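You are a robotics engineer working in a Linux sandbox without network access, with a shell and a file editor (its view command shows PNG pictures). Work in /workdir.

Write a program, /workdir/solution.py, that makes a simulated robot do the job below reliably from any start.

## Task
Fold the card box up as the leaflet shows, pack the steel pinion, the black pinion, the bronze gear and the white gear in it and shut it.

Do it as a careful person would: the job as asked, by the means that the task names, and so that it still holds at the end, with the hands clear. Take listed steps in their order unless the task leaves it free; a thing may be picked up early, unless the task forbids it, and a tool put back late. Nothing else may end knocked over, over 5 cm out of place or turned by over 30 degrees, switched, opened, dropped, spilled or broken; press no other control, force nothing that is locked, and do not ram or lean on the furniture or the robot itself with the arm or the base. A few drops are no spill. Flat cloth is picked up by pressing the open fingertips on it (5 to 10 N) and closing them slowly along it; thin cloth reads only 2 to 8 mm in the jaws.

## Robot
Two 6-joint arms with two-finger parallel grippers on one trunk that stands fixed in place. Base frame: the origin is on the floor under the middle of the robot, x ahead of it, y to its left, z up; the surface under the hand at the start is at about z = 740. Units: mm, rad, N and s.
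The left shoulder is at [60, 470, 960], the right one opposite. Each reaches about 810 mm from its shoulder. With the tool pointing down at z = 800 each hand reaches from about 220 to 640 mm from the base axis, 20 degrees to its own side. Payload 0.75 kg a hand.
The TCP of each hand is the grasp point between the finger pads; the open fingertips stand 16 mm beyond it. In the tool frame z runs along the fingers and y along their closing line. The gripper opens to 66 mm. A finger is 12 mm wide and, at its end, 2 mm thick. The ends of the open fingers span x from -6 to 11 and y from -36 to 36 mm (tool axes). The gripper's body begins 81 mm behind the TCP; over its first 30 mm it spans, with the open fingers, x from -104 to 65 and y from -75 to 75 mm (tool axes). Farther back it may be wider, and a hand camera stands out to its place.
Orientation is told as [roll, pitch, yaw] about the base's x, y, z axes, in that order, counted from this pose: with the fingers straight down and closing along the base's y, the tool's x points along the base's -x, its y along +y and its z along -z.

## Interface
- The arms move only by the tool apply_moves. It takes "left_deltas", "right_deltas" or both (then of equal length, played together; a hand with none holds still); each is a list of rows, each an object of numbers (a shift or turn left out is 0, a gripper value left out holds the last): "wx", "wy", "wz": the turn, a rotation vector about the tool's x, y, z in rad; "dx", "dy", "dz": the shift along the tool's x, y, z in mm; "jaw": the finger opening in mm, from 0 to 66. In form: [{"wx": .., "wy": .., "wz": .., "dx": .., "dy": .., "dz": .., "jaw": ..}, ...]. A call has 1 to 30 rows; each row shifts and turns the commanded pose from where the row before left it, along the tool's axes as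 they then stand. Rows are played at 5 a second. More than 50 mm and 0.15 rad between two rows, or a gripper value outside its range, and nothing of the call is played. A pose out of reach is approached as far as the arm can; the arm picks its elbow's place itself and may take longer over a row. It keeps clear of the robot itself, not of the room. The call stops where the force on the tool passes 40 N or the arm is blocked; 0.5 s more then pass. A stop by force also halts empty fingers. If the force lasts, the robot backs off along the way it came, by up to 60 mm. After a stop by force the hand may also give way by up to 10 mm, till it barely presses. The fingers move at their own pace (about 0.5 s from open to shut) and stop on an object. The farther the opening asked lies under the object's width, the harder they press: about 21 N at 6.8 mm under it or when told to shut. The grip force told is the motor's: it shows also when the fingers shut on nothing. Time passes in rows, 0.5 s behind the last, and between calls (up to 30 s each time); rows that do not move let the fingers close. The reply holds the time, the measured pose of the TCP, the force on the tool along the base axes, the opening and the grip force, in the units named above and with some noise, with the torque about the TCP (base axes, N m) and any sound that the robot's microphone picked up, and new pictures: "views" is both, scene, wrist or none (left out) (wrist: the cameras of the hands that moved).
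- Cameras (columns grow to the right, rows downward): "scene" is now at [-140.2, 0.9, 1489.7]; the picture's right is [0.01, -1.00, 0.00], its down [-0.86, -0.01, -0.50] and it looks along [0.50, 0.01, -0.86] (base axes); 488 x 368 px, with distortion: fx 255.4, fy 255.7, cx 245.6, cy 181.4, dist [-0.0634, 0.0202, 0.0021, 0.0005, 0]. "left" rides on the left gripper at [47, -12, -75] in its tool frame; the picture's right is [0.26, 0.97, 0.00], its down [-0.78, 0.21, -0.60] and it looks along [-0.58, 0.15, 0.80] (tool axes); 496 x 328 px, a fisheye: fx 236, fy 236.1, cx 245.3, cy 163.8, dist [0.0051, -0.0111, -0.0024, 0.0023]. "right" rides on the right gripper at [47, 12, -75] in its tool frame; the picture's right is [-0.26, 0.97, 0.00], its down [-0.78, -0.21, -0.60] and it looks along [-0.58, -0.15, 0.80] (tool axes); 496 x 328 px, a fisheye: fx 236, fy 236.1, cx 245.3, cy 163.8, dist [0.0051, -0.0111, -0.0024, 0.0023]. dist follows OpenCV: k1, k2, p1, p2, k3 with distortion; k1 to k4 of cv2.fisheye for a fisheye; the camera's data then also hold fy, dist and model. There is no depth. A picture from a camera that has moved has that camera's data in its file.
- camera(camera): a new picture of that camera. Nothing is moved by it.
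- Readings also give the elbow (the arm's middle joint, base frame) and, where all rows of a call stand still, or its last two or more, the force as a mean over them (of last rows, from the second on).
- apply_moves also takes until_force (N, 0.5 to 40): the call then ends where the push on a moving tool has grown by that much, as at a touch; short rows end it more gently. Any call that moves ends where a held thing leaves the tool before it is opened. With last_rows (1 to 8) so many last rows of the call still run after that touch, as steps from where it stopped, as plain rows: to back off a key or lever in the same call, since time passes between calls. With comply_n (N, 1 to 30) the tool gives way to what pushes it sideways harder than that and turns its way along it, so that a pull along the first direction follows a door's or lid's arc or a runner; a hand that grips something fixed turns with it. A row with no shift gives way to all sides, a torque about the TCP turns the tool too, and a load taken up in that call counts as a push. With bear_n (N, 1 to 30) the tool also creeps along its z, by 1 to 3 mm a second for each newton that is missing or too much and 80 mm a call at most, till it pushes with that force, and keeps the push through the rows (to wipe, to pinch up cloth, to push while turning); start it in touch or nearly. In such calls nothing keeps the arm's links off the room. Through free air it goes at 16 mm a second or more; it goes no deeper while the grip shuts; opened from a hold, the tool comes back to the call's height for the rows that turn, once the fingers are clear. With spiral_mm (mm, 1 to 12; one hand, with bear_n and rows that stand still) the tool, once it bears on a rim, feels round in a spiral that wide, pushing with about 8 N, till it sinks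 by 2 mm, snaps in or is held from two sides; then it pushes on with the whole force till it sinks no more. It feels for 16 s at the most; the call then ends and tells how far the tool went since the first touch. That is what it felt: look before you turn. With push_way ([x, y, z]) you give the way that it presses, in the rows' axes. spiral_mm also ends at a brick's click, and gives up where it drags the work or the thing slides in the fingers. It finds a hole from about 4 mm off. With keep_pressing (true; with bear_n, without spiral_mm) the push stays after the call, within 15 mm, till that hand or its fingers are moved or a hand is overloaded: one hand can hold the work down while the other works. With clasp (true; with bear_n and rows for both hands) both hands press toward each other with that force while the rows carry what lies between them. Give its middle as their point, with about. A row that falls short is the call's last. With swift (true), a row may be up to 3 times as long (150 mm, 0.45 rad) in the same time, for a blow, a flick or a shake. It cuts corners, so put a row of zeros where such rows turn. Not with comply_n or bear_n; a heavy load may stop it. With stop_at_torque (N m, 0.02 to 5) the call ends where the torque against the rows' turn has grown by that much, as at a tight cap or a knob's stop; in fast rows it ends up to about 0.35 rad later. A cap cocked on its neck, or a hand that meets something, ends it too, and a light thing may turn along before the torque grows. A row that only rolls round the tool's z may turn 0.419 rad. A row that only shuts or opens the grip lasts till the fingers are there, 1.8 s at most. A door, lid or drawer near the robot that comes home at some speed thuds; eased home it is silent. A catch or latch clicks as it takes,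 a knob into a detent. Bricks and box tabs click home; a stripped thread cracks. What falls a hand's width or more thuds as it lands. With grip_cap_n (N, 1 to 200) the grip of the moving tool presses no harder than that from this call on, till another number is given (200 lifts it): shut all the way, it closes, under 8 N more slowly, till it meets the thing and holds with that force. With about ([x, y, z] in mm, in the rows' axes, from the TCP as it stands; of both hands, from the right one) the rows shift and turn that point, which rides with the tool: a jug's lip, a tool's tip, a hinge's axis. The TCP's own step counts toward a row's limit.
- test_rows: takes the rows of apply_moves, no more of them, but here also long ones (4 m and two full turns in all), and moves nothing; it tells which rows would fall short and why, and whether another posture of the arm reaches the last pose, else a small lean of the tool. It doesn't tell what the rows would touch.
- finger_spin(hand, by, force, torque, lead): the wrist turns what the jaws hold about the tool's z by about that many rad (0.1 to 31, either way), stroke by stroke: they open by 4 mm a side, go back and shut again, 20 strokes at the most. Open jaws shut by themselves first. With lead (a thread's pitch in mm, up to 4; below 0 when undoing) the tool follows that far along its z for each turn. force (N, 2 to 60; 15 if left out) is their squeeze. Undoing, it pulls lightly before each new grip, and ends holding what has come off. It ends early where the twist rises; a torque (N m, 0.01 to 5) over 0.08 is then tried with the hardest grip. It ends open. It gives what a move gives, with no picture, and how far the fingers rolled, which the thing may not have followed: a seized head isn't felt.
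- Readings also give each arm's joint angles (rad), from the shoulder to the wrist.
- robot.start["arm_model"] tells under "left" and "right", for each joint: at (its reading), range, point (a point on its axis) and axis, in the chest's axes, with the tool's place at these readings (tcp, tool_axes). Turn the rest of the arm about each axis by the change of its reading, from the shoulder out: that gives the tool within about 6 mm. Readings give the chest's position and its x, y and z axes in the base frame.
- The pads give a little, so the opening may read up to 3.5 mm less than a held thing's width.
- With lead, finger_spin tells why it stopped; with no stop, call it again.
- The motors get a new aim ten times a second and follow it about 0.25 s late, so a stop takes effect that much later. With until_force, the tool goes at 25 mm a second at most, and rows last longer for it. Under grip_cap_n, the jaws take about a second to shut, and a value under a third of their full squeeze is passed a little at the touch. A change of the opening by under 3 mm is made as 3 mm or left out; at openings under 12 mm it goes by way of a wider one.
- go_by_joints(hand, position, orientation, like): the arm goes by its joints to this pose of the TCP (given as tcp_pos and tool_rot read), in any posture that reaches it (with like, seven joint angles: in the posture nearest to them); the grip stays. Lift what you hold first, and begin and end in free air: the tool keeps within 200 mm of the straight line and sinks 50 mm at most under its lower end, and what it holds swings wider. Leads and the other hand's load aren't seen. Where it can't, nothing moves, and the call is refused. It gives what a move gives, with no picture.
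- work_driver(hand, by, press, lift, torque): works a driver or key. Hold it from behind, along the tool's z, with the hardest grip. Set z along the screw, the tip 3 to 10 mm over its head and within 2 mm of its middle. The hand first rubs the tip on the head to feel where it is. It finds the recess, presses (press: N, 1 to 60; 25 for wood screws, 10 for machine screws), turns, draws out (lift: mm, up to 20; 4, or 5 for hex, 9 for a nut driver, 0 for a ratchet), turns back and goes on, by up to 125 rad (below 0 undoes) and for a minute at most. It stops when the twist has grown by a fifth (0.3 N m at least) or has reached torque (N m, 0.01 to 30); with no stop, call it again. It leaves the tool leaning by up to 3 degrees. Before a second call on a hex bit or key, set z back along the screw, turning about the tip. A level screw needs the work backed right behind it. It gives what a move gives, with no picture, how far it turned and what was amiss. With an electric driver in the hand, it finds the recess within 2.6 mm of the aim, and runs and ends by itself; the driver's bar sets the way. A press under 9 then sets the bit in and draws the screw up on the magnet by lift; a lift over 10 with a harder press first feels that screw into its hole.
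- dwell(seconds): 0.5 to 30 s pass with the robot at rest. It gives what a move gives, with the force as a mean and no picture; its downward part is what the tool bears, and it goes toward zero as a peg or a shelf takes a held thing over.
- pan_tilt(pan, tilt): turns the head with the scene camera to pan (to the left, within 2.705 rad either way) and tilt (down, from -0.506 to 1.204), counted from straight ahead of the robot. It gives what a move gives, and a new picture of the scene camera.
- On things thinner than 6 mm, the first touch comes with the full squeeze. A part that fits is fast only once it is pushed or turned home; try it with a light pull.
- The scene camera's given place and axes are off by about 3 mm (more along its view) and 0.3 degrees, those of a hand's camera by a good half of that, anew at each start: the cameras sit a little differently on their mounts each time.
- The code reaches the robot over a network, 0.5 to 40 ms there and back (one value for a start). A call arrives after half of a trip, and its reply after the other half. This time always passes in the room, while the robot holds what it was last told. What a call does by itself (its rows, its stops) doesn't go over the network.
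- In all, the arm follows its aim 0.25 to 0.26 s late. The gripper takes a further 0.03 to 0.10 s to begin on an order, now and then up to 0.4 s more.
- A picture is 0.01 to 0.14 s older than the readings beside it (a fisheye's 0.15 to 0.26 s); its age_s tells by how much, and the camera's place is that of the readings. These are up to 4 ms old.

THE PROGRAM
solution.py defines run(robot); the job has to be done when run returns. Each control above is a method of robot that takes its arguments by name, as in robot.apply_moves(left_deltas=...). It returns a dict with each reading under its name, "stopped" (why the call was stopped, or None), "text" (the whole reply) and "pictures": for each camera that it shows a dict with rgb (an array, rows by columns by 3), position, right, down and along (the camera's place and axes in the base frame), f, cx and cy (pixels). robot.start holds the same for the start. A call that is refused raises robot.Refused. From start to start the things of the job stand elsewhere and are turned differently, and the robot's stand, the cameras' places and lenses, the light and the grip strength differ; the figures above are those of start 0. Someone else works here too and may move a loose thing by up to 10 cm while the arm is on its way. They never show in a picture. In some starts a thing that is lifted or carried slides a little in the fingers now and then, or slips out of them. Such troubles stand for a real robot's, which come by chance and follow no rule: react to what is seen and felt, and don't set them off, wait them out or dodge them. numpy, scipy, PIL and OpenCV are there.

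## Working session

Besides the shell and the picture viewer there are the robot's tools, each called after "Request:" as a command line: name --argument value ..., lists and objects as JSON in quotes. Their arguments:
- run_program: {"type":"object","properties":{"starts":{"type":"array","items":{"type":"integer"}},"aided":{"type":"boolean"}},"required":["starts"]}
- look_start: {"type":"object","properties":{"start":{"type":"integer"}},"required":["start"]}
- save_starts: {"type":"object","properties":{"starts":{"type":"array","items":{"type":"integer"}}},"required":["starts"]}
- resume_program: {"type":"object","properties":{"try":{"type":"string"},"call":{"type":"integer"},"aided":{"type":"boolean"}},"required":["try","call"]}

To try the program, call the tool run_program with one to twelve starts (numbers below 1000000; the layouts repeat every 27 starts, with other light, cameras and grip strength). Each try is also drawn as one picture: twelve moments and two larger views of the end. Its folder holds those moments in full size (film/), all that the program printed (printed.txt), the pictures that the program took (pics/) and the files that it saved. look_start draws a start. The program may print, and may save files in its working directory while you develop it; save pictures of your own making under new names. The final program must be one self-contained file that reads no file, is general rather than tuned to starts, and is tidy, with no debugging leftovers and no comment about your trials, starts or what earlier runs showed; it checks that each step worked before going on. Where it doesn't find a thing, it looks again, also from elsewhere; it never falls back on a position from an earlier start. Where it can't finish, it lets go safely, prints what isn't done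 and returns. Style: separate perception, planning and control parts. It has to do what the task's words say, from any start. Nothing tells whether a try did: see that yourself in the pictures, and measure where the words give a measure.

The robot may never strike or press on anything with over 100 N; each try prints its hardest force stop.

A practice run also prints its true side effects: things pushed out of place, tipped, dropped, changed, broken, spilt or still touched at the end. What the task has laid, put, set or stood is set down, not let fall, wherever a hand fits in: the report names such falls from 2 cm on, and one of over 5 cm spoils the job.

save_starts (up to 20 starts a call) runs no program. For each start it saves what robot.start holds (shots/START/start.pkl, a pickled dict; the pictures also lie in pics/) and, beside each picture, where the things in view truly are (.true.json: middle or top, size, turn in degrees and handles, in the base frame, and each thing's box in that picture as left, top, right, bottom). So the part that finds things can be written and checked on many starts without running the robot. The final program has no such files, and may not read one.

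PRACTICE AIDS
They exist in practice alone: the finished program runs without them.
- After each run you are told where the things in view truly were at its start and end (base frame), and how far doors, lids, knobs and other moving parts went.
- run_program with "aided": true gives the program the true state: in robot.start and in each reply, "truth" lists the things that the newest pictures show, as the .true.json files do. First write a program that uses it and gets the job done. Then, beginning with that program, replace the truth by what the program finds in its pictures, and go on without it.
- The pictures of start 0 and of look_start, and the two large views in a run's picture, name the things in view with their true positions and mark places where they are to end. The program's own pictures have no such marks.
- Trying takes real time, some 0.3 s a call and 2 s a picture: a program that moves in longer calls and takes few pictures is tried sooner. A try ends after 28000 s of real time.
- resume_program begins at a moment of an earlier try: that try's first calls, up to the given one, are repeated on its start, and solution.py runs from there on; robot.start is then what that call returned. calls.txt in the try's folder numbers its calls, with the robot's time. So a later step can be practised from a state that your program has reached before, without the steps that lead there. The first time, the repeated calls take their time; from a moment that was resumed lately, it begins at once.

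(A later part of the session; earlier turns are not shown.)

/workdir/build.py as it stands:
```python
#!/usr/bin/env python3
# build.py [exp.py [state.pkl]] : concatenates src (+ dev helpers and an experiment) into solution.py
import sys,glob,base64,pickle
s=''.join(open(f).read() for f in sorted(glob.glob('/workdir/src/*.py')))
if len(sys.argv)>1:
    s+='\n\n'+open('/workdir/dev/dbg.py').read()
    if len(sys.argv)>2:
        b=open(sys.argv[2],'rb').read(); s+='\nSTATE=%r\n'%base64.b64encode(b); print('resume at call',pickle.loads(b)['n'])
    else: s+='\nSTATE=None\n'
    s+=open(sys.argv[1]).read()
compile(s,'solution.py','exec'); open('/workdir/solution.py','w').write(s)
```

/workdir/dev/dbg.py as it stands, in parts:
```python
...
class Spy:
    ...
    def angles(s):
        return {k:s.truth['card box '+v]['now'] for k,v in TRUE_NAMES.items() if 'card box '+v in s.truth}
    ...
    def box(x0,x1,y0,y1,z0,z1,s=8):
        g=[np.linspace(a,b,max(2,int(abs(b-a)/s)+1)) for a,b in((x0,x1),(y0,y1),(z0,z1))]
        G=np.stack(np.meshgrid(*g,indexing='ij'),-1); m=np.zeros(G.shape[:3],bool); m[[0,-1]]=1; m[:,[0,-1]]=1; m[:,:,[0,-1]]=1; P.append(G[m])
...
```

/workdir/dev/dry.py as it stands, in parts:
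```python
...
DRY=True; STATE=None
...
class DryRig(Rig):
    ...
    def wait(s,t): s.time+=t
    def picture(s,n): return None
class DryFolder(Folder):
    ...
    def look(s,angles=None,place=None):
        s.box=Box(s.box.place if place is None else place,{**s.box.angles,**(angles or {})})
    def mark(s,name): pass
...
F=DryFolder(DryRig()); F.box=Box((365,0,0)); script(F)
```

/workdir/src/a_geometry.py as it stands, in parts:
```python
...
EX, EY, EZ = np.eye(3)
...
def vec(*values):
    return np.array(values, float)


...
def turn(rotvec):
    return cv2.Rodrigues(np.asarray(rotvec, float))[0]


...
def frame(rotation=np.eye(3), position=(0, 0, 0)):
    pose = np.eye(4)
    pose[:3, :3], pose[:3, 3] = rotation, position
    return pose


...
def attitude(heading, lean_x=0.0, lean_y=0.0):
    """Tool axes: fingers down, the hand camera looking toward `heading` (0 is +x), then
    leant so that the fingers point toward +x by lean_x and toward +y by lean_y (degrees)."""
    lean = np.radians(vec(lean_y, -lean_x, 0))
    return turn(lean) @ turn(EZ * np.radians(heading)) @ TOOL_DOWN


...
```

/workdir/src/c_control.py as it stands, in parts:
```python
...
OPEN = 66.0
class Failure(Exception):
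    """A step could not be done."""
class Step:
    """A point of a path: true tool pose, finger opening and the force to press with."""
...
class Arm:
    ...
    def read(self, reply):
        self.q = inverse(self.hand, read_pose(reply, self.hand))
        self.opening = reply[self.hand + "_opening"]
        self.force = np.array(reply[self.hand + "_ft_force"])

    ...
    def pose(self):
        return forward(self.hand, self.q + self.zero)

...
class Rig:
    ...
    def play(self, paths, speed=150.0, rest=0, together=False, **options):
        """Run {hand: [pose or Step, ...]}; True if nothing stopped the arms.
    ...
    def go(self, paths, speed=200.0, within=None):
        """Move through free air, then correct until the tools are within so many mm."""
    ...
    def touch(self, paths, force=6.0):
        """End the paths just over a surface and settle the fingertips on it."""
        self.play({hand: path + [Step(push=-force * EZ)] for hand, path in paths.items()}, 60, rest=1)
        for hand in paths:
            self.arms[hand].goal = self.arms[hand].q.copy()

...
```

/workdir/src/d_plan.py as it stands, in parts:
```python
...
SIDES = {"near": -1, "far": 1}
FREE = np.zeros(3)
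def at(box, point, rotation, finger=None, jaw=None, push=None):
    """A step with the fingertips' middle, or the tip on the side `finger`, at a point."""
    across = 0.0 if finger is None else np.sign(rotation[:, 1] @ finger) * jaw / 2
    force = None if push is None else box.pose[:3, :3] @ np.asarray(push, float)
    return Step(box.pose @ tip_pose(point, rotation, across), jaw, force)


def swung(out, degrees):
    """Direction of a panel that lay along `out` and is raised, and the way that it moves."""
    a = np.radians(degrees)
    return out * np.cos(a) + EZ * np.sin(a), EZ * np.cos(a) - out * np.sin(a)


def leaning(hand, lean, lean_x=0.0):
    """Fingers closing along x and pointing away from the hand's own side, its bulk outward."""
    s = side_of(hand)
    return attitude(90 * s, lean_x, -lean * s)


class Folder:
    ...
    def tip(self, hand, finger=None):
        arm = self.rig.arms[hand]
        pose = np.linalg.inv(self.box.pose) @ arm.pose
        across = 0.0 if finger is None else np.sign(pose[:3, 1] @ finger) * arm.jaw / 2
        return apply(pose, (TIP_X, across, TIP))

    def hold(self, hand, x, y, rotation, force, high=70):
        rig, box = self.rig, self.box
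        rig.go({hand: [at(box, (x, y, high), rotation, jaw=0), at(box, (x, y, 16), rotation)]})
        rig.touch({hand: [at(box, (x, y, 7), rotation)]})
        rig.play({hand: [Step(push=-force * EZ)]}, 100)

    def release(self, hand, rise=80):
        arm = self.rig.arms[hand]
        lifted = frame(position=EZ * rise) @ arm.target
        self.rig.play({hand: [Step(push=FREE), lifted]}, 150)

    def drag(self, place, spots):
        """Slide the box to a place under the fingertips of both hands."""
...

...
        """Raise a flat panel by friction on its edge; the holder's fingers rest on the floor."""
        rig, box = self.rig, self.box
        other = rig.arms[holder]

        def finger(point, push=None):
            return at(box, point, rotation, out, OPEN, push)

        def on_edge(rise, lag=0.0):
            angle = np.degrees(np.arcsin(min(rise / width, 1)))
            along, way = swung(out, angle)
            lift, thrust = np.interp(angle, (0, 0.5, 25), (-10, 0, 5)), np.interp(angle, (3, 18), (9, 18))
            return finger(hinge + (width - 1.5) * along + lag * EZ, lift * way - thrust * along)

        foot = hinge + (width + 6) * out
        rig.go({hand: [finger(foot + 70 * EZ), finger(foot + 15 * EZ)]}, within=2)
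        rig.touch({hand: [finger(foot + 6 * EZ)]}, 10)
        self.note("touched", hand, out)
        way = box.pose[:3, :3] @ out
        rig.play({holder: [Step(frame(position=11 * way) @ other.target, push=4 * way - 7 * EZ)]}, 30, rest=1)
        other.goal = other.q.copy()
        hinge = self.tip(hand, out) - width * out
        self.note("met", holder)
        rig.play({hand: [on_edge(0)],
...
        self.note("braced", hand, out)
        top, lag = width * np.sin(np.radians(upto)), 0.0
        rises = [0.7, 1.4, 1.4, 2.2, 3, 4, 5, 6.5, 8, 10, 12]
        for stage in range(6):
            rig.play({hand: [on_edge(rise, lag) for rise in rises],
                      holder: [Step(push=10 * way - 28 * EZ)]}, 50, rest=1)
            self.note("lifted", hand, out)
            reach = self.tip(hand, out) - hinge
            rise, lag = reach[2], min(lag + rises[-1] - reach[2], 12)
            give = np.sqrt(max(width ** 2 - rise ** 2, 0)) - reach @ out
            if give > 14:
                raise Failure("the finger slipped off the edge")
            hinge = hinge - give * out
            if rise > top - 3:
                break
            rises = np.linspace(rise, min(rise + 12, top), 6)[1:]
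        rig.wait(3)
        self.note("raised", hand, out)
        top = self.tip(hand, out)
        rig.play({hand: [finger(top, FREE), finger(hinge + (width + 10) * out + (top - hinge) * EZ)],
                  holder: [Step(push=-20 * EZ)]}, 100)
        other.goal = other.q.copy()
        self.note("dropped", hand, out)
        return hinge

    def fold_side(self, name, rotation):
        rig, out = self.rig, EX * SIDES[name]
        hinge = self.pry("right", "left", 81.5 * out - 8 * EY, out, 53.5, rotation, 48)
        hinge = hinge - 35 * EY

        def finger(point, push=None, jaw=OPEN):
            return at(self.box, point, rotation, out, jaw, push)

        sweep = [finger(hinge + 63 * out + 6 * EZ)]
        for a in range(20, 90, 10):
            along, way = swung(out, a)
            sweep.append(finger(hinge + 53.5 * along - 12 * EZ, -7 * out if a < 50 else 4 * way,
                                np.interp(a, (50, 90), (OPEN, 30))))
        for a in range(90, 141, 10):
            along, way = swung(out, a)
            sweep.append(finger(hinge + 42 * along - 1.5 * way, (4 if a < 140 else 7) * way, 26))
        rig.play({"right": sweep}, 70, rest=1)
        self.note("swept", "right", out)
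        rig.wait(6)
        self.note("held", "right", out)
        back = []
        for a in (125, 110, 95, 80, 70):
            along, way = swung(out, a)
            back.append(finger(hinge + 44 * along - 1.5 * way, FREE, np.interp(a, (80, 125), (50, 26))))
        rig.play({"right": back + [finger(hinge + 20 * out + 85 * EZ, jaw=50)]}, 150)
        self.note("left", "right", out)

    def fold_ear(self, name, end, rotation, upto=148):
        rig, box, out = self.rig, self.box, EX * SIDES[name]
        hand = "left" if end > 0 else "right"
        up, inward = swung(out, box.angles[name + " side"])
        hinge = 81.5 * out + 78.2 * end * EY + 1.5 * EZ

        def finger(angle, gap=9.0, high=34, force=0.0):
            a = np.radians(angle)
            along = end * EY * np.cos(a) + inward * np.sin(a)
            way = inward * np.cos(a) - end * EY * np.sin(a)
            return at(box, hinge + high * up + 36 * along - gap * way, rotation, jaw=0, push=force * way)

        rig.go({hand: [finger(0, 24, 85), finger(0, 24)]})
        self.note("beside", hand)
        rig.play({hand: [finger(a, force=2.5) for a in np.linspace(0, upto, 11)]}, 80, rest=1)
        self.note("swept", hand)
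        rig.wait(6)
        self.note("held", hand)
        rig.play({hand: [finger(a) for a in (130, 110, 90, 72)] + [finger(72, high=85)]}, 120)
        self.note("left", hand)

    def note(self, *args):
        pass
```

Request:
resume_program --try "019_start0" --call 7 --aided true

```text
start 0: the program ran to its end; ended at 91 s after 62 calls; force stops 0; side effects: none; picture: runs/031_start0/film.png
truly, at the start (base frame, mm): card box middle [381.0, 28.0, 741.0], turned 0.0 degrees; steel pinion middle [606.0, 103.0, 749.0], turned -39.0 degrees; card box inside top [381.0, 29.0, 743.0], turned 0.0 degrees; black pinion middle [591.0, 231.0, 749.0], turned 88.0 degrees; bronze gear middle [583.0, 299.0, 749.0], turned -73.0 degrees; white gear middle [583.0, -101.0, 749.0], turned 9.0 degrees; card box front wall middle [380.0, -81.0, 741.0], turned to -0.0 degrees (shut 90.0, open 0.0); card box wall top middle [380.0, -110.0, 741.0], turned to -0.0 degrees (shut 90.0, open 0.0); card box inner wall middle [380.0, -140.0, 741.0], turned to -0.0 degrees (shut 90.0, open 0.0); card box left front ear middle [272.0, -79.0, 741.0], turned to -0.0 degrees (shut 90.0, open 0.0); card box left side middle [273.0, 29.0, 741.0], turned to -0.0 degrees (shut 90.0, open 0.0); card box right front ear middle [488.0, -81.0, 741.0], turned to -0.0 degrees (shut 90.0, open 0.0); card box lid middle [383.0, 239.0, 741.0], turned to 0.0 degrees (shut 90.0, open 0.0); card box back wall middle [382.0, 136.0, 741.0], turned to -0.0 degrees (shut 90.0, open 0.0); card box right side middle [489.0, 27.0, 741.0], turned to -0.0 degrees (shut 90.0, open 0.0); card box left lid wing middle [285.0, 243.0, 741.0], turned to 0.0 degrees (shut 90.0, open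 0.0)
truly, at the end (base frame, mm): card box middle [401.0, 41.0, 742.0], turned 2.0 degrees; steel pinion middle [606.0, 103.0, 749.0], turned -39.0 degrees; card box inside top [401.0, 43.0, 743.0], turned 2.0 degrees; black pinion middle [591.0, 231.0, 749.0], turned 88.0 degrees; bronze gear middle [583.0, 299.0, 749.0], turned -73.0 degrees; white gear middle [583.0, -101.0, 749.0], turned 9.0 degrees; card box left side middle [296.0, 37.0, 754.0], turned to 27.5 degrees (shut 90.0, open 0.0); card box back wall middle [398.0, 149.0, 742.0], turned to -0.0 degrees (shut 90.0, open 0.0); card box left back ear middle [293.0, 145.0, 754.0], turned to 0.1 degrees (shut 90.0, open 0.0); card box left front ear middle [300.0, -70.0, 754.0], turned to 0.0 degrees (shut 90.0, open 0.0); card box right side middle [509.0, 45.0, 742.0], turned to 0.3 degrees (shut 90.0, open 0.0); card box front wall middle [405.0, -67.0, 742.0], turned to -0.0 degrees (shut 90.0, open 0.0); card box right back ear middle [505.0, 153.0, 742.0], turned to 0.2 degrees (shut 90.0, open 0.0); card box wall top middle [406.0, -97.0, 742.0], turned to 0.0 degrees (shut 90.0, open 0.0); card box right front ear middle [513.0, -62.0, 742.0], turned to 0.0 degrees (shut 90.0, open 0.0); card box lid middle [394.0, 252.0, 741.0], turned to 0.0 degrees (shut 90.0, open 0.0)
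truly, parts that move: card box front wall turns from 90 (shut) to 0 (open) degrees: -0 at the start, -0 to 0.2 on the way, -0 at the end; card box wall top turns from 90 (shut) to 0 (open) degrees: -0 at the start, -0 to -0 on the way, 0 at the end; card box inner wall turns from 90 (shut) to 0 (open) degrees: -0 at the start, -0 to -0 on the way, -0 at the end; card box left front ear turns from 90 (shut) to 0 (open) degrees: -0 at the start, -0 to -0 on the way, 0 at the end; card box left side turns from 90 (shut) to 0 (open) degrees: -0 at the start, -0 to 57 on the way, 27.5 at the end; card box right front ear turns from 90 (shut) to 0 (open) degrees: -0 at the start, -0 to -0 on the way, 0 at the end; card box lid turns from 90 (shut) to 0 (open) degrees: 0 at the start, -0.1 to 0 on the way, 0 at the end; card box back wall turns from 90 (shut) to 0 (open) degrees: -0 at the start, -0 to 0.1 on the way, -0 at the end
N 12
  r0 a0.3 [0. 0. 0.] F [-14.  -2.  10.] hold [-10.  18.   6.] yaw 0.0
  r2 a0.4 [0.  0.3 0.1] F [-9.  5. -6.] hold [-11.  18.   6.] yaw 0.5
  r5 a2.2 [0.3 0.2 0.1] F [-11.   2.  -7.] hold [-13.  18.   6.] yaw 1.4
  r9 a5.9 [-0.   0.1  0. ] F [-12.   0.  -8.] hold [-13.  18.   6.] yaw 1.8
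  r13 a10.0 [-0.2  0.2 -0.2] F [-11.  -0.  -8.] hold [-14.  19.   6.] yaw 1.8
  r16 a12.2 [ 0.1  0.2 -0.2] F [-10.   5. -10.] hold [-14.  19.   5.] yaw 1.8
  r19 a15.1 [-0.7  0.4 -0.5] F [-13.  -1.  -9.] hold [-14.  18.   6.] yaw 2.1
  r22 a19.5 [-0.6  0.1 -0.6] F [-14.  -3.  -7.] hold [-14.  18.   6.] yaw 2.3
  r25 a23.0 [-0.7 -0.4 -0.7] F [-14.  -5.  -8.] hold [-14.  18.   6.] yaw 2.3
  r28 a29.8 [-1.1 -0.2 -1.3] F [-14.  -4.  -4.] hold [-15.  18.   6.] yaw 2.3
  r31 a36.5 [-1.3 -0.1 -1.4] F [-13.  -4.  -3.] hold [-15.  18.   6.] yaw 2.3
  r34 a41.3 [-1.4 -0.2 -1.7] F [-10.  -2.  -3.] hold [-15.  19.   6.] yaw 2.3
N 18
  r0 a16.0 [0. 0. 0.] F [-21.  -7.  14.] hold [-7. 15.  6.] yaw 0.4
  r2 a17.5 [-0.   0.7  0.4] F [-18.  -3.   0.] hold [-9. 15.  5.] yaw 0.7
  r5 a23.3 [ 1.2 -0.5  1. ] F [-19.  -8.  -2.] hold [-9. 15.  5.] yaw 0.4
  r9 a39.5 [6.4 0.3 0.9] F [-14.  -4.   0.] hold [-9. 15.  5.] yaw 0.4
  r13 a45.5 [7.2 0.2 2.3] F [-14.  -6.   0.] hold [-9. 15.  5.] yaw 0.4
  r16 a51.2 [7.9 0.1 3.5] F [-10.   1.  -2.] hold [-9. 15.  5.] yaw 0.4
  r19 a57.0 [8.3 0.3 4.9] F [-9.  1. -2.] hold [-9. 15.  5.] yaw 0.4
#69 end  box(401,41,742|2.1 t0) nS=28
== state end at call 69
```

```bash
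cd /workdir
python3 - <<'EOF'
s=open('/workdir/src/d_plan.py').read()
i=s.index('        def on_edge(rise, lag'); j=s.index('        foot = hinge')
s=s[:i]+'''        def on_edge(rise, down=0.0):
            angle = np.degrees(np.arcsin(min(rise / width, 1)))
            along, way = swung(out, angle)
            return finger(hinge + (width - 1.5) * along, min(angle / 5, 5) * way - 12 * along - down * EZ)

'''+s[j:]
s=s.replace('''        rig.play({hand: [on_edge(0)],
                  holder: [Step(push=6 * way - 25 * EZ)]}, 50, rest=1)''','''        rig.play({hand: [on_edge(0, 10)], holder: [Step(push=9 * way - 24 * EZ)]}, 50, rest=1)''')
i=s.index('        top, lag = width'); j=s.index('        rig.wait(3)')
s=s[:i]+'''        for rise in np.arange(2, width - 3, 3.0):
            rig.play({hand: [on_edge(rise)]}, 20)
            reach = self.tip(hand, out) - hinge
            if np.hypot(reach @ out, reach[2]) < width - 15:
                raise Failure("the finger slipped off the edge")
            if reach[2] > width * np.sin(np.radians(upto)):
                break
        self.note("lifted", hand, out)
'''+s[j:]
s=s.replace("53.5, rotation, 48)","53.5, rotation, 42)")
open('/workdir/src/d_plan.py','w').write(s)
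EOF
cat > dev/e1.py <<'EOF'
def script(F):
    rig=F.rig
    for name,x,y,r,hl in (('near',408,45,attitude(105,10,13),33),('far',354,-80,attitude(78,-12,21),28)):
        h=leaning('left',hl); s=SIDES[name]
        F.drag(vec(x,y,0),{'left':(0,200),'right':(0,-60)}); F.look(); F.note('drag')
        rig.go({'right':[at(F.box,(s*60,-130,100),attitude(0,0,10)),at(F.box,(s*60,-130,100),r)]}); F.note('via')
        F.hold('left',0,16,h,7)
        F.fold_side(name,r)
        F.release('left',70); rig.go({'left':[at(F.box,(0,200,100),h)],'right':[at(F.box,(0,-130,100),attitude(0,0,10))]}); F.look({name+' side':81}); F.mark(name)
        if not DRY: assert F.box.angles[name+' side']>70
    F.drag(vec(380,0,0),{'left':(0,200),'right':(0,-60)}); F.look(); F.note('drag'); F.mark('sides')
    for e in (-1,1):
        W,H=('right','left') if e<0 else ('left','right')
        rig.go({W:[at(F.box,(0,150*e,100),attitude(0,0,-10*e))],H:[at(F.box,(0,-100*e,100),attitude(-90*e,0,18*e))]})
        F.hold(H,0,-55*e,attitude(-90*e,0,18*e),20)
        for name in SIDES:
            F.fold_ear(name,e,attitude(0,0,-10*e)); F.look({'%s %s ear'%(name,'front' if e<0 else 'back'):88})
        F.release(H,80)
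    F.mark('ears')
EOF
python3 dev/dry.py dev/e1.py | tail -13 | cut -c1-170; ./build.py dev/e1.py runs/019_start0/state_placed.pkl
```

```text
drag       t122 hands  38 plate 113 table  37 reach 528 q4 0.6-1.2 roll 2.3 ltip:floor=2 ltip:Bk=2 rtip:Fr=2 rtip:Rim=3 rtip:In=2 ltip:Lid=2 rtip:floor=2
beside     t130 hands 100 plate  43 table  44 reach 501 q4 0.6-1.1 roll 2.2 ltip:floor=3 rtip:nF=5
swept      t133 hands  31 plate  62 table  44 reach 470 q4 0.6-0.8 roll 2.1 ltip:floor=3 rtip:nF=0
left       t141 hands  40 plate  94 table  44 reach 470 q4 0.7-0.8 roll 2.1 ltip:floor=3
beside     t143 hands  99 plate 130 table  44 reach 551 q4 0.7-1.2 roll 2.1 ltip:floor=3
swept      t146 hands  37 plate 139 table  44 reach 542 q4 0.7-1.0 roll 2.1 ltip:floor=3 rtip:fF=0
left       t154 hands  42 plate 139 table  44 reach 531 q4 0.7-1.1 roll 2.1 ltip:floor=3
beside     t164 hands  70 plate  43 table  44 reach 519 q4 0.6-1.1 roll 2.2 ltip:floor=3 rbody:fF=8 rbody:nF=8 rtip:floor=3 ltip:nB=5
swept      t167 hands  31 plate  62 table  44 reach 470 q4 0.6-0.8 roll 2.1 ltip:nB=0 rtip:floor=3 rbody:fF=8 rbody:nF=8
left       t175 hands  40 plate  94 table  44 reach 470 q4 0.7-0.8 roll 2.1 rtip:floor=3 rbody:fF=8 rbody:nF=8
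beside     t177 hands  99 plate 130 table  44 reach 551 q4 0.7-1.2 roll 2.1 rtip:floor=3 rbody:fF=8 rbody:nF=8
swept      t180 hands  37 plate 139 table  44 reach 542 q4 0.7-1.0 roll 2.1 ltip:fB=0 rtip:floor=3 rbody:fF=8 rbody:nF=8
left       t188 hands  42 plate 139 table  44 reach 531 q4 0.7-1.1 roll 2.1 rtip:floor=3 rbody:fF=8 rbody:nF=8
resume at call 7
```

Request:
resume_program --try "019_start0" --call 7 --aided true

```text
start 0: the program crashed; ended at 42 s after 26 calls; force stops 0; side effects: sb box is still touched; picture: runs/032_start0/film.png
truly, at the start (base frame, mm): card box middle [381.0, 28.0, 741.0], turned 0.0 degrees; steel pinion middle [606.0, 103.0, 749.0], turned -39.0 degrees; card box inside top [381.0, 29.0, 743.0], turned 0.0 degrees; black pinion middle [591.0, 231.0, 749.0], turned 88.0 degrees; bronze gear middle [583.0, 299.0, 749.0], turned -73.0 degrees; white gear middle [583.0, -101.0, 749.0], turned 9.0 degrees; card box front wall middle [380.0, -81.0, 741.0], turned to -0.0 degrees (shut 90.0, open 0.0); card box wall top middle [380.0, -110.0, 741.0], turned to -0.0 degrees (shut 90.0, open 0.0); card box inner wall middle [380.0, -140.0, 741.0], turned to -0.0 degrees (shut 90.0, open 0.0); card box left front ear middle [272.0, -79.0, 741.0], turned to -0.0 degrees (shut 90.0, open 0.0); card box left side middle [273.0, 29.0, 741.0], turned to -0.0 degrees (shut 90.0, open 0.0); card box right front ear middle [488.0, -81.0, 741.0], turned to -0.0 degrees (shut 90.0, open 0.0); card box lid middle [383.0, 239.0, 741.0], turned to 0.0 degrees (shut 90.0, open 0.0); card box back wall middle [382.0, 136.0, 741.0], turned to -0.0 degrees (shut 90.0, open 0.0); card box right side middle [489.0,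 27.0, 741.0], turned to -0.0 degrees (shut 90.0, open 0.0); card box left lid wing middle [285.0, 243.0, 741.0], turned to 0.0 degrees (shut 90.0, open 0.0)
truly, at the end (base frame, mm): card box middle [406.0, 43.0, 741.0], turned 2.0 degrees; steel pinion middle [606.0, 103.0, 749.0], turned -39.0 degrees; card box inside top [406.0, 45.0, 743.0], turned 2.0 degrees; white gear middle [583.0, -101.0, 749.0], turned 9.0 degrees; card box left side middle [298.0, 40.0, 742.0], turned to 0.1 degrees (shut 90.0, open 0.0); card box back wall middle [403.0, 152.0, 741.0], turned to 0.1 degrees (shut 90.0, open 0.0); card box left front ear middle [302.0, -68.0, 742.0], turned to 0.1 degrees (shut 90.0, open 0.0); card box left back ear middle [295.0, 147.0, 742.0], turned to 0.1 degrees (shut 90.0, open 0.0); card box right side middle [514.0, 47.0, 742.0], turned to 0.2 degrees (shut 90.0, open 0.0); card box front wall middle [410.0, -65.0, 742.0], turned to 0.2 degrees (shut 90.0, open 0.0); card box right back ear middle [511.0, 155.0, 742.0], turned to 0.1 degrees (shut 90.0, open 0.0); card box wall top middle [411.0, -95.0, 742.0], turned to -0.0 degrees (shut 90.0, open 0.0); card box lid middle [399.0, 255.0, 742.0], turned to -0.1 degrees (shut 90.0, open 0.0); card box right front ear middle [518.0, -60.0, 742.0], turned to 0.0 degrees (shut 90.0, open 0.0); card box inner wall middle [412.0, -124.0, 742.0], turned to -0.0 degrees (shut 90.0, open 0.0); card box left lid wing middle [302.0, 255.0, 742.0], turned to 0.2 degrees (shut 90.0, open 0.0)
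truly, parts that move: card box front wall turns from 90 (shut) to 0 (open) degrees: -0 at the start, -0 to 0.2 on the way, 0.2 at the end; card box wall top turns from 90 (shut) to 0 (open) degrees: -0 at the start, -0 to -0 on the way, -0 at the end; card box inner wall turns from 90 (shut) to 0 (open) degrees: -0 at the start, -0 to -0 on the way, -0 at the end; card box left front ear turns from 90 (shut) to 0 (open) degrees: -0 at the start, -0 to 0.1 on the way, 0.1 at the end; card box left side turns from 90 (shut) to 0 (open) degrees: -0 at the start, -0 to 14.7 on the way, 0.1 at the end; card box right front ear turns from 90 (shut) to 0 (open) degrees: -0 at the start, -0 to -0 on the way, 0 at the end; card box lid turns from 90 (shut) to 0 (open) degrees: 0 at the start, -0.1 to 0 on the way, -0.1 at the end; card box back wall turns from 90 (shut) to 0 (open) degrees: -0 at the start, -0 to 0.1 on the way, 0.1 at the end
#12 drag  box(407,43,741|0.4 t0) 
#13 via  box(407,43,741|0.4 t0) 
#19 touched R[-141   -5    5] e[0 0 0] F[ 4  7 14] j66 box(409,41,741|0.4 t0) 
#20 met L[-12  15   6] e[0 0 0] F[11 -6 -4] j0 box(403,42,741|0.4 t0) 
#21 braced R[-141   -5    4] e[-1 -0 -0] F[-19 -17  14] j66 box(403,43,741|0.4 t0) 
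#33 end  box(406,43,741|1.9 t0) 
== state end at call 33
Traceback (most recent call last):
  File "solution.py", line 685, in run
    try: script(F)
         ~~~~~~^^^
  File "solution.py", line 698, in script
    F.fold_side(name,r)
    ~~~~~~~~~~~^^^^^^^^
  File "solution.py", line 547, in fold_side
    hinge = self.pry("right", "left", 81.5 * out - 8 * EY, out, 53.5, rotation, 42)
  File "solution.py", line 532, in pry
    raise Failure("the finger slipped off the edge")
<run_path>.Failure: the finger slipped off the edge
```

```bash
cd /workdir && cat > dev/e2.py <<'EOF'
def trial(F,s,att,thrust,co=0,X=408,Y=45):
    rig=F.rig; h=leaning('left',33); r=attitude(*att)
    F.look(); p=F.box.place
    if abs(p[0]-X)>7 or abs(p[1]-Y)>15 or abs(p[2])>0.05:
        rig.go({'left':[at(F.box,(0,200,100),h)],'right':[at(F.box,(0,-130,100),attitude(0,0,10))]})
        F.drag(vec(X,Y,0),{'left':(0,200),'right':(0,-60)}); F.look()
        rig.go({'right':[at(F.box,(s*60,-130,100),attitude(0,0,10)),at(F.box,(s*60,-130,100),r)]})
    F.hold('left',0,20,h,7)
    box=F.box; hand,holder='right','left'; out=s*EX; hinge=81.5*out-10*EY; width=53.5; other=rig.arms[holder]; A=rig.arms[hand]
    def finger(point,push=None,r=r): return at(box,point,r,out,OPEN,push)
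    def on_edge(rise,d=0):
        angle = np.degrees(np.arcsin(min(rise / width, 1))); along, way = swung(out, angle)
        return finger(hinge + (width - 1.5) * along, min(angle / 5, 5) * way - thrust * along-d*EZ, turn(-s*EY*np.radians(angle)*co)@r)
    foot = hinge + (width + 6) * out
    rig.go({hand: [finger(foot + 50 * EZ), finger(foot + 15 * EZ)]}, within=2)
    rig.touch({hand: [finger(foot + 6 * EZ)]}, 10)
    way = box.pose[:3, :3] @ out
    rig.play({holder: [Step(frame(position=11 * way) @ other.target, push=4 * way - 7 * EZ)]}, 30, rest=1)
    other.goal = other.q.copy(); hinge = F.tip(hand, out) - width * out
    rig.play({hand: [on_edge(0,10)], holder: [Step(push=0.6 * thrust * way - min(14 + thrust,32) * EZ)]}, 50, rest=1)
    rig.picture('right'); best=0; log=''; name='near side' if s<0 else 'far side'
    for rise in (2,5,9,13,16,19,21,23,25,27,29,31):
        rig.play({hand:[on_edge(rise)]},20); a=rig.robot.angles()[name]
        if a<best-1 or (rise>10 and a<1): log='SLIP'; break
        best=a; f=A.force.round()
        if a>21.5: log='ok'; break
    print(att,'N',thrust,'co',co,log,best,f if best else '','z %.1f'%hinge[2])
    t3=F.tip(hand,out)
    rig.play({hand:[finger(t3,FREE),finger(t3+EZ*3),finger(hinge+64*out+30*EZ),finger(hinge+64*out+50*EZ)],holder:[Step(push=FREE)]},100)
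    F.release('left',70)
def script(F):
    for rep in range(3):
        for att,N,co in (((105,10,13),8,0),((105,10,13),20,0),((105,3,13),12,0),((105,10,13),12,0.7),((120,8,13),12,0),((105,10,22),12,0),((100,5,5),12,0)):
            if DRY:
                if rep==0: rig=F.rig; F.look(place=(408,45,0)); rig.play({'left':[at(F.box,(-12,20,5),leaning('left',33),jaw=0)],'right':[at(F.box,(-141,-10,3),attitude(*att),-EX,66)]}); rig.log=rig.log[-1:]; rig.play({'right':[at(F.box,(-136,-10,22),turn(EY*0.4*co)@attitude(*att),-EX,66)]}); F.note(str(att))
            else: trial(F,-1,att,N,co)
EOF
python3 dev/dry.py dev/e2.py | cut -c1-150;  ./build.py dev/e2.py runs/019_start0/state_placed.pkl
```

```text
(105, 10, 13) t  5 hands  24 plate  29 table  31 reach 512 q4 0.5-0.8 roll 1.5 ltip:floor=0 rtip:nS=4
(105, 10, 13) t  7 hands  24 plate  29 table  31 reach 512 q4 0.5-0.8 roll 1.5 ltip:floor=0 rtip:nS=4
(105, 3, 13) t  9 hands   8 plate  44 table  31 reach 523 q4 0.5-0.8 roll 1.5 ltip:floor=0 rtip:nS=4
(105, 10, 13) t 11 hands   3 plate  29 table  31 reach 538 q4 0.5-1.0 roll 1.5 ltip:floor=0 rtip:nS=4
(120, 8, 13) t 13 hands  11 plate  28 table  31 reach 520 q4 0.5-0.8 roll 1.5 ltip:floor=0 rtip:nS=3
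(105, 10, 22) t 15 hands  31 plate  28 table  31 reach 481 q4 0.5-0.5 roll 1.5 ltip:floor=0 rtip:nS=4
(100, 5, 5) t 17 hands   7 plate  41 table  31 reach 545 q4 0.5-1.0 roll 1.5 ltip:floor=0 rtip:nS=4
resume at call 7
```

```bash
cd /workdir && sed -i 's/hinge=81.5\*out-10\*EY/hinge=81.5*out-24*EY/' dev/e2.py && ./build.py dev/e2.py runs/019_start0/state_placed.pkl
```

```text
resume at call 7
```

Request:
resume_program --try "019_start0" --call 7 --aided true

```text
start 0: the program ran to its end; ended at 802 s after 554 calls; force stops 0; side effects: none; picture: runs/033_start0/film.png
truly, at the start (base frame, mm): card box middle [381.0, 28.0, 741.0], turned 0.0 degrees; steel pinion middle [606.0, 103.0, 749.0], turned -39.0 degrees; card box inside top [381.0, 29.0, 743.0], turned 0.0 degrees; black pinion middle [591.0, 231.0, 749.0], turned 88.0 degrees; bronze gear middle [583.0, 299.0, 749.0], turned -73.0 degrees; white gear middle [583.0, -101.0, 749.0], turned 9.0 degrees; card box front wall middle [380.0, -81.0, 741.0], turned to -0.0 degrees (shut 90.0, open 0.0); card box wall top middle [380.0, -110.0, 741.0], turned to -0.0 degrees (shut 90.0, open 0.0); card box inner wall middle [380.0, -140.0, 741.0], turned to -0.0 degrees (shut 90.0, open 0.0); card box left front ear middle [272.0, -79.0, 741.0], turned to -0.0 degrees (shut 90.0, open 0.0); card box left side middle [273.0, 29.0, 741.0], turned to -0.0 degrees (shut 90.0, open 0.0); card box right front ear middle [488.0, -81.0, 741.0], turned to -0.0 degrees (shut 90.0, open 0.0); card box lid middle [383.0, 239.0, 741.0], turned to 0.0 degrees (shut 90.0, open 0.0); card box back wall middle [382.0, 136.0, 741.0], turned to -0.0 degrees (shut 90.0, open 0.0); card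 box right side middle [489.0, 27.0, 741.0], turned to -0.0 degrees (shut 90.0, open 0.0); card box left lid wing middle [285.0, 243.0, 741.0], turned to 0.0 degrees (shut 90.0, open 0.0)
truly, at the end (base frame, mm): card box middle [394.0, 50.0, 742.0], turned 17.0 degrees; steel pinion middle [606.0, 103.0, 749.0], turned -39.0 degrees; card box inside top [394.0, 51.0, 743.0], turned 17.0 degrees; black pinion middle [591.0, 231.0, 749.0], turned 88.0 degrees; bronze gear middle [583.0, 299.0, 749.0], turned -73.0 degrees; white gear middle [583.0, -101.0, 749.0], turned 9.0 degrees; card box left side middle [291.0, 19.0, 746.0], turned to 10.5 degrees (shut 90.0, open 0.0); card box back wall middle [363.0, 153.0, 742.0], turned to 0.0 degrees (shut 90.0, open 0.0); card box left front ear middle [322.0, -84.0, 746.0], turned to -0.0 degrees (shut 90.0, open 0.0); card box left back ear middle [260.0, 122.0, 746.0], turned to -0.0 degrees (shut 90.0, open 0.0); card box right side middle [498.0, 81.0, 742.0], turned to 0.9 degrees (shut 90.0, open 0.0); card box front wall middle [425.0, -54.0, 742.0], turned to -0.0 degrees (shut 90.0, open 0.0); card box right back ear middle [467.0, 184.0, 742.0], turned to 0.7 degrees (shut 90.0, open 0.0); card box wall top middle [434.0, -83.0, 742.0], turned to 0.0 degrees (shut 90.0, open 0.0); card box lid middle [334.0, 252.0, 742.0], turned to -0.0 degrees (shut 90.0, open 0.0); card box right front ear middle [528.0, -22.0, 742.0], turned to 0.0 degrees (shut 90.0, open 0.0)
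truly, parts that move: card box front wall turns from 90 (shut) to 0 (open) degrees: -0 at the start, -0 to 0.6 on the way, -0 at the end; card box wall top turns from 90 (shut) to 0 (open) degrees: -0 at the start, -0 to -0 on the way, 0 at the end; card box inner wall turns from 90 (shut) to 0 (open) degrees: -0 at the start, -0 to -0 on the way, -0 at the end; card box left front ear turns from 90 (shut) to 0 (open) degrees: -0 at the start, -0 to -0 on the way, -0 at the end; card box left side turns from 90 (shut) to 0 (open) degrees: -0 at the start, -0 to 25.1 on the way, 10.5 at the end; card box right front ear turns from 90 (shut) to 0 (open) degrees: -0 at the start, -0 to -0 on the way, 0 at the end; card box lid turns from 90 (shut) to 0 (open) degrees: 0 at the start, -0.2 to 0 on the way, -0 at the end; card box back wall turns from 90 (shut) to 0 (open) degrees: -0 at the start, -0 to 0.2 on the way, 0 at the end
(105, 10, 13) N 8 co 0 SLIP 12.1 [-10.  -2.  -9.] z 4.3
(105, 10, 13) N 20 co 0  19.0 [-14.  -3.  -7.] z 4.2
(105, 3, 13) N 12 co 0 ok 24.7 [-10.  -3.  -8.] z 4.2
(105, 10, 13) N 12 co 0.7 ok 22.9 [-23. -20.   4.] z 4.3
(120, 8, 13) N 12 co 0 ok 24.6 [-10.   1.  -6.] z 4.1
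(105, 10, 22) N 12 co 0 ok 23.2 [-11.  -4.  -8.] z 5.1
(100, 5, 5) N 12 co 0 ok 22.1 [-10.  -4.  -6.] z 3.3
(105, 10, 13) N 8 co 0 ok 22.7 [-10.  -2.  -6.] z 4.0
(105, 10, 13) N 20 co 0 ok 22.3 [-16.  -5.  -5.] z 4.2
(105, 3, 13) N 12 co 0 ok 24.4 [-10.  -3.  -6.] z 4.0
(105, 10, 13) N 12 co 0.7 ok 23.3 [-19. -17.   4.] z 4.4
(120, 8, 13) N 12 co 0 ok 23.3 [-11.  -2.  -6.] z 4.0
(105, 10, 22) N 12 co 0 ok 23.0 [-11.  -3.  -7.] z 5.2
(100, 5, 5) N 12 co 0 ok 21.6 [-11.  -4.  -7.] z 3.1
(105, 10, 13) N 8 co 0 ok 24.8 [-8. -5. -8.] z 4.1
(105, 10, 13) N 20 co 0 ok 24.6 [-11.  -3.  -4.] z 4.2
(105, 3, 13) N 12 co 0 ok 22.8 [-11.  -7.  -7.] z 3.8
(105, 10, 13) N 12 co 0.7 ok 23.3 [-17. -15.   3.] z 4.0
(120, 8, 13) N 12 co 0 ok 25.0 [-8. -2. -8.] z 3.5
(105, 10, 22) N 12 co 0 ok 25.1 [-10.  -3.  -7.] z 5.0
(100, 5, 5) N 12 co 0 ok 24.6 [-7.  1. -7.] z 3.1
#561 end  box(394,50,742|16.8 t0) nS=10
== state end at call 561
```

```bash
cd /workdir
python3 - <<'EOF'
s=open('/workdir/src/d_plan.py').read()
i=s.index('    def pry(self'); j=s.index('    def fold_ear(self')
new='''    def pry(self, hand, holder, hinge, out, width, rotation, upto):
        """Raise a flat panel by friction on its edge until it keeps a gap, then set the
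        fingertip down in front of that gap. The holder's fingers rest on the floor."""
        rig, box = self.rig, self.box
        other = rig.arms[holder]

        def finger(point, push=None):
            return at(box, point, rotation, out, OPEN, push)

        def on_edge(rise, down=0.0):
            angle = np.degrees(np.arcsin(rise / width))
            along, way = swung(out, angle)
            return finger(hinge + (width - 1.5) * along, min(angle / 5, 5) * way - 13 * along - down * EZ)

        foot = hinge + (width + 6) * out
        rig.go({hand: [finger(foot + 70 * EZ), finger(foot + 15 * EZ)]}, within=2)
        rig.touch({hand: [finger(foot + 6 * EZ)]}, 10)
        self.note("touched", hand, out)
        way = box.pose[:3, :3] @ out
        rig.play({holder: [Step(frame(position=11 * way) @ other.target, push=4 * way - 7 * EZ)]}, 30, rest=1)
        other.goal = other.q.copy()
        hinge = self.tip(hand, out) - width * out
        rig.play({hand: [on_edge(0, 10)], holder: [Step(push=9 * way - 25 * EZ)]}, 50, rest=1)
        self.note("braced", hand, out)
        for rise in (2, 5, 9, 13, *np.arange(15, width - 3, 2.0)):
            rig.play({hand: [on_edge(rise)]}, 20)
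            reach = self.tip(hand, out) - hinge
            if np.hypot(reach @ out, reach[2]) < width - 15:
                raise Failure("the finger slipped off the edge")
            if reach[2] > width * np.sin(np.radians(upto)):
                break
        self.note("lifted", hand, out)
        rig.wait(6)
        top = self.tip(hand, out)
        hinge = top - np.sqrt(width ** 2 - reach[2] ** 2) * out - reach[2] * EZ
        foot = hinge + (width + 3) * out
        rig.play({hand: [finger(top, FREE), finger(foot + reach[2] * EZ)], holder: [Step(push=-22 * EZ)]}, 60)
        other.goal = other.q.copy()
        rig.touch({hand: [finger(foot + 3 * EZ)]}, 5)
        self.note("dropped", hand, out)
        return hinge

    def fold_side(self, name, rotation):
        rig, out = self.rig, EX * SIDES[name]
        hinge = self.pry("right", "left", 81.5 * out - 12 * EY, out, 53.5, rotation, 18)

        def finger(angle, radius, push=FREE, jaw=OPEN):
            along, way = swung(out, angle)
            aside = np.interp(angle, (40, 100), (0, 30)) * EY
            return at(self.box, hinge + radius * along - aside, rotation, out, jaw, push)

        scoop = [finger(a, 52, min(a / 4, 5) * swung(out, a)[1] - 12 * swung(out, a)[0])
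                 for a in (0, 1, 2, 3, 5, 8, 12, 16, 20, 25, 30)]
        rig.play({"right": scoop, "left": [Step(push=self.box.pose[:3, :3] @ out * 6 - 25 * EZ)]}, 40, rest=1)
        self.note("scooped", "right", out)
        sweep = []
        for a in range(40, 141, 10):
            along, way = swung(out, a)
            push = (5 if a < 140 else 7) * way - np.interp(a, (30, 70), (12, 0)) * along
            sweep.append(finger(a - 2, np.interp(a, (30, 80), (52, 42)), push, np.interp(a, (50, 90), (OPEN, 26))))
        rig.play({"right": sweep, "left": [Step(push=-25 * EZ)]}, 70, rest=1)
        self.note("swept", "right", out)
        rig.wait(6)
        self.note("held", "right", out)
        back = [finger(a, 44, FREE, np.interp(a, (80, 125), (50, 26))) for a in (125, 110, 95, 80, 70)]
        rig.play({"right": back + [finger(77, 87, jaw=50)]}, 150)
        self.note("left", "right", out)

'''
open('/workdir/src/d_plan.py','w').write(s[:i]+new+s[j:])
EOF
sed -i "s/attitude(105,10,13),33/attitude(105,8,15),33/; s/F.hold(H,0,-55\*e/F.hold(H,0,-50*e/" dev/e1.py
python3 dev/dry.py dev/e1.py | cut -c1-150 | head -21; ./build.py dev/e1.py runs/019_start0/state_placed.pkl
```

```text
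drag       t  8 hands 100 plate 133 table  41 reach 555 q4 0.8-1.6 roll 2.3 ltip:Lid=2 rtip:Fr=2 rtip:floor=2
via        t 14 hands 100 plate  88 table 116 reach 550 q4 0.7-1.2 roll 2.1 
touched    t 21 hands  29 plate  33 table  33 reach 508 q4 0.6-0.9 roll 1.8 ltip:floor=2 rtip:nS=4
braced     t 24 hands  20 plate  33 table  33 reach 504 q4 0.5-0.7 roll 1.5 ltip:floor=2 rtip:nS=3
lifted     t 30 hands  20 plate  35 table  33 reach 506 q4 0.5-0.7 roll 1.5 ltip:floor=2 rtip:nS=4
dropped    t 39 hands  22 plate  32 table  33 reach 506 q4 0.5-0.7 roll 1.5 ltip:floor=2
scooped    t 43 hands  19 plate  33 table  33 reach 509 q4 0.5-0.7 roll 1.5 ltip:floor=2 rtip:nS=2
swept      t 46 hands  12 plate  50 table  33 reach 511 q4 0.5-0.8 roll 1.5 ltip:floor=2
left       t 54 hands  18 plate  66 table  33 reach 505 q4 0.5-0.8 roll 1.5 ltip:floor=2
drag       t 68 hands  23 plate  69 table  33 reach 557 q4 0.5-1.2 roll 2.3 ltip:Lid=2 ltip:Fl=2 rtip:floor=2
via        t 73 hands 100 plate 129 table 116 reach 448 q4 0.9-1.1 roll 2.1 
touched    t 81 hands  36 plate 113 table  37 reach 549 q4 0.6-1.2 roll 2.3 ltip:floor=2 rtip:fS=4
braced     t 84 hands  29 plate 118 table  37 reach 546 q4 0.6-1.1 roll 2.2 ltip:floor=2 rtip:fS=3
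lifted     t 90 hands  29 plate 124 table  37 reach 544 q4 0.6-1.1 roll 2.2 ltip:floor=2 rtip:fS=3
dropped    t 99 hands  32 plate 124 table  37 reach 547 q4 0.6-1.1 roll 2.2 ltip:floor=2
scooped    t102 hands  28 plate 124 table  37 reach 546 q4 0.6-1.1 roll 2.2 ltip:floor=2 rtip:fS=2
swept      t105 hands  16 plate 124 table  37 reach 533 q4 0.6-1.1 roll 2.2 ltip:floor=2
left       t113 hands  21 plate 124 table  37 reach 527 q4 0.6-1.2 roll 2.2 ltip:floor=2
drag       t126 hands  27 plate 113 table  37 reach 528 q4 0.6-1.2 roll 2.3 ltip:floor=2 ltip:Bk=2 rtip:Fr=2 rtip:Rim=3 rtip:In=2 ltip:Lid=2 rtip:floo
beside     t134 hands  96 plate  43 table  44 reach 501 q4 0.6-1.1 roll 2.2 ltip:floor=3 rtip:nF=5
swept      t137 hands  26 plate  62 table  44 reach 474 q4 0.6-0.8 roll 2.1 ltip:floor=3 rtip:nF=0
resume at call 7
```

```bash
cd /workdir && python3 - <<'EOF'
s=open('/workdir/src/d_plan.py').read()
s=s.replace('''        other.goal = other.q.copy()
        rig.touch({hand: [finger(foot + 3 * EZ)]}, 5)
        self.note("dropped", hand, out)
        return hinge
''','''        other.goal = other.q.copy()
        rig.touch({hand: [finger(foot + aside + 9 * EZ), finger(foot + aside + 3 * EZ)]}, 5)
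        self.note("dropped", hand, out)
        return hinge + aside
''').replace("rotation, upto):","rotation, upto, aside=FREE):").replace("53.5, rotation, 18)","53.5, rotation, 18, -18 * EY)")
s=s.replace('''            along, way = swung(out, angle)
            aside = np.interp(angle, (40, 100), (0, 30)) * EY
            return at(self.box, hinge + radius * along - aside, rotation, out, jaw, push)''','''            return at(self.box, hinge + radius * swung(out, angle)[0], rotation, out, jaw, push)''')
open('/workdir/src/d_plan.py','w').write(s)
EOF
python3 dev/dry.py dev/e1.py | cut -c1-150 | grep -E "swept|left" | head -4; ./build.py dev/e1.py runs/019_start0/state_placed.pkl
```

```text
swept      t 46 hands  18 plate  50 table  33 reach 516 q4 0.5-0.8 roll 1.5 ltip:floor=2
left       t 54 hands  20 plate  66 table  33 reach 514 q4 0.5-0.8 roll 1.5 ltip:floor=2
swept      t106 hands  21 plate 124 table  37 reach 527 q4 0.6-1.1 roll 2.2 ltip:floor=2
left       t114 hands  22 plate 124 table  37 reach 527 q4 0.6-1.2 roll 2.2 ltip:floor=2
resume at call 7
```

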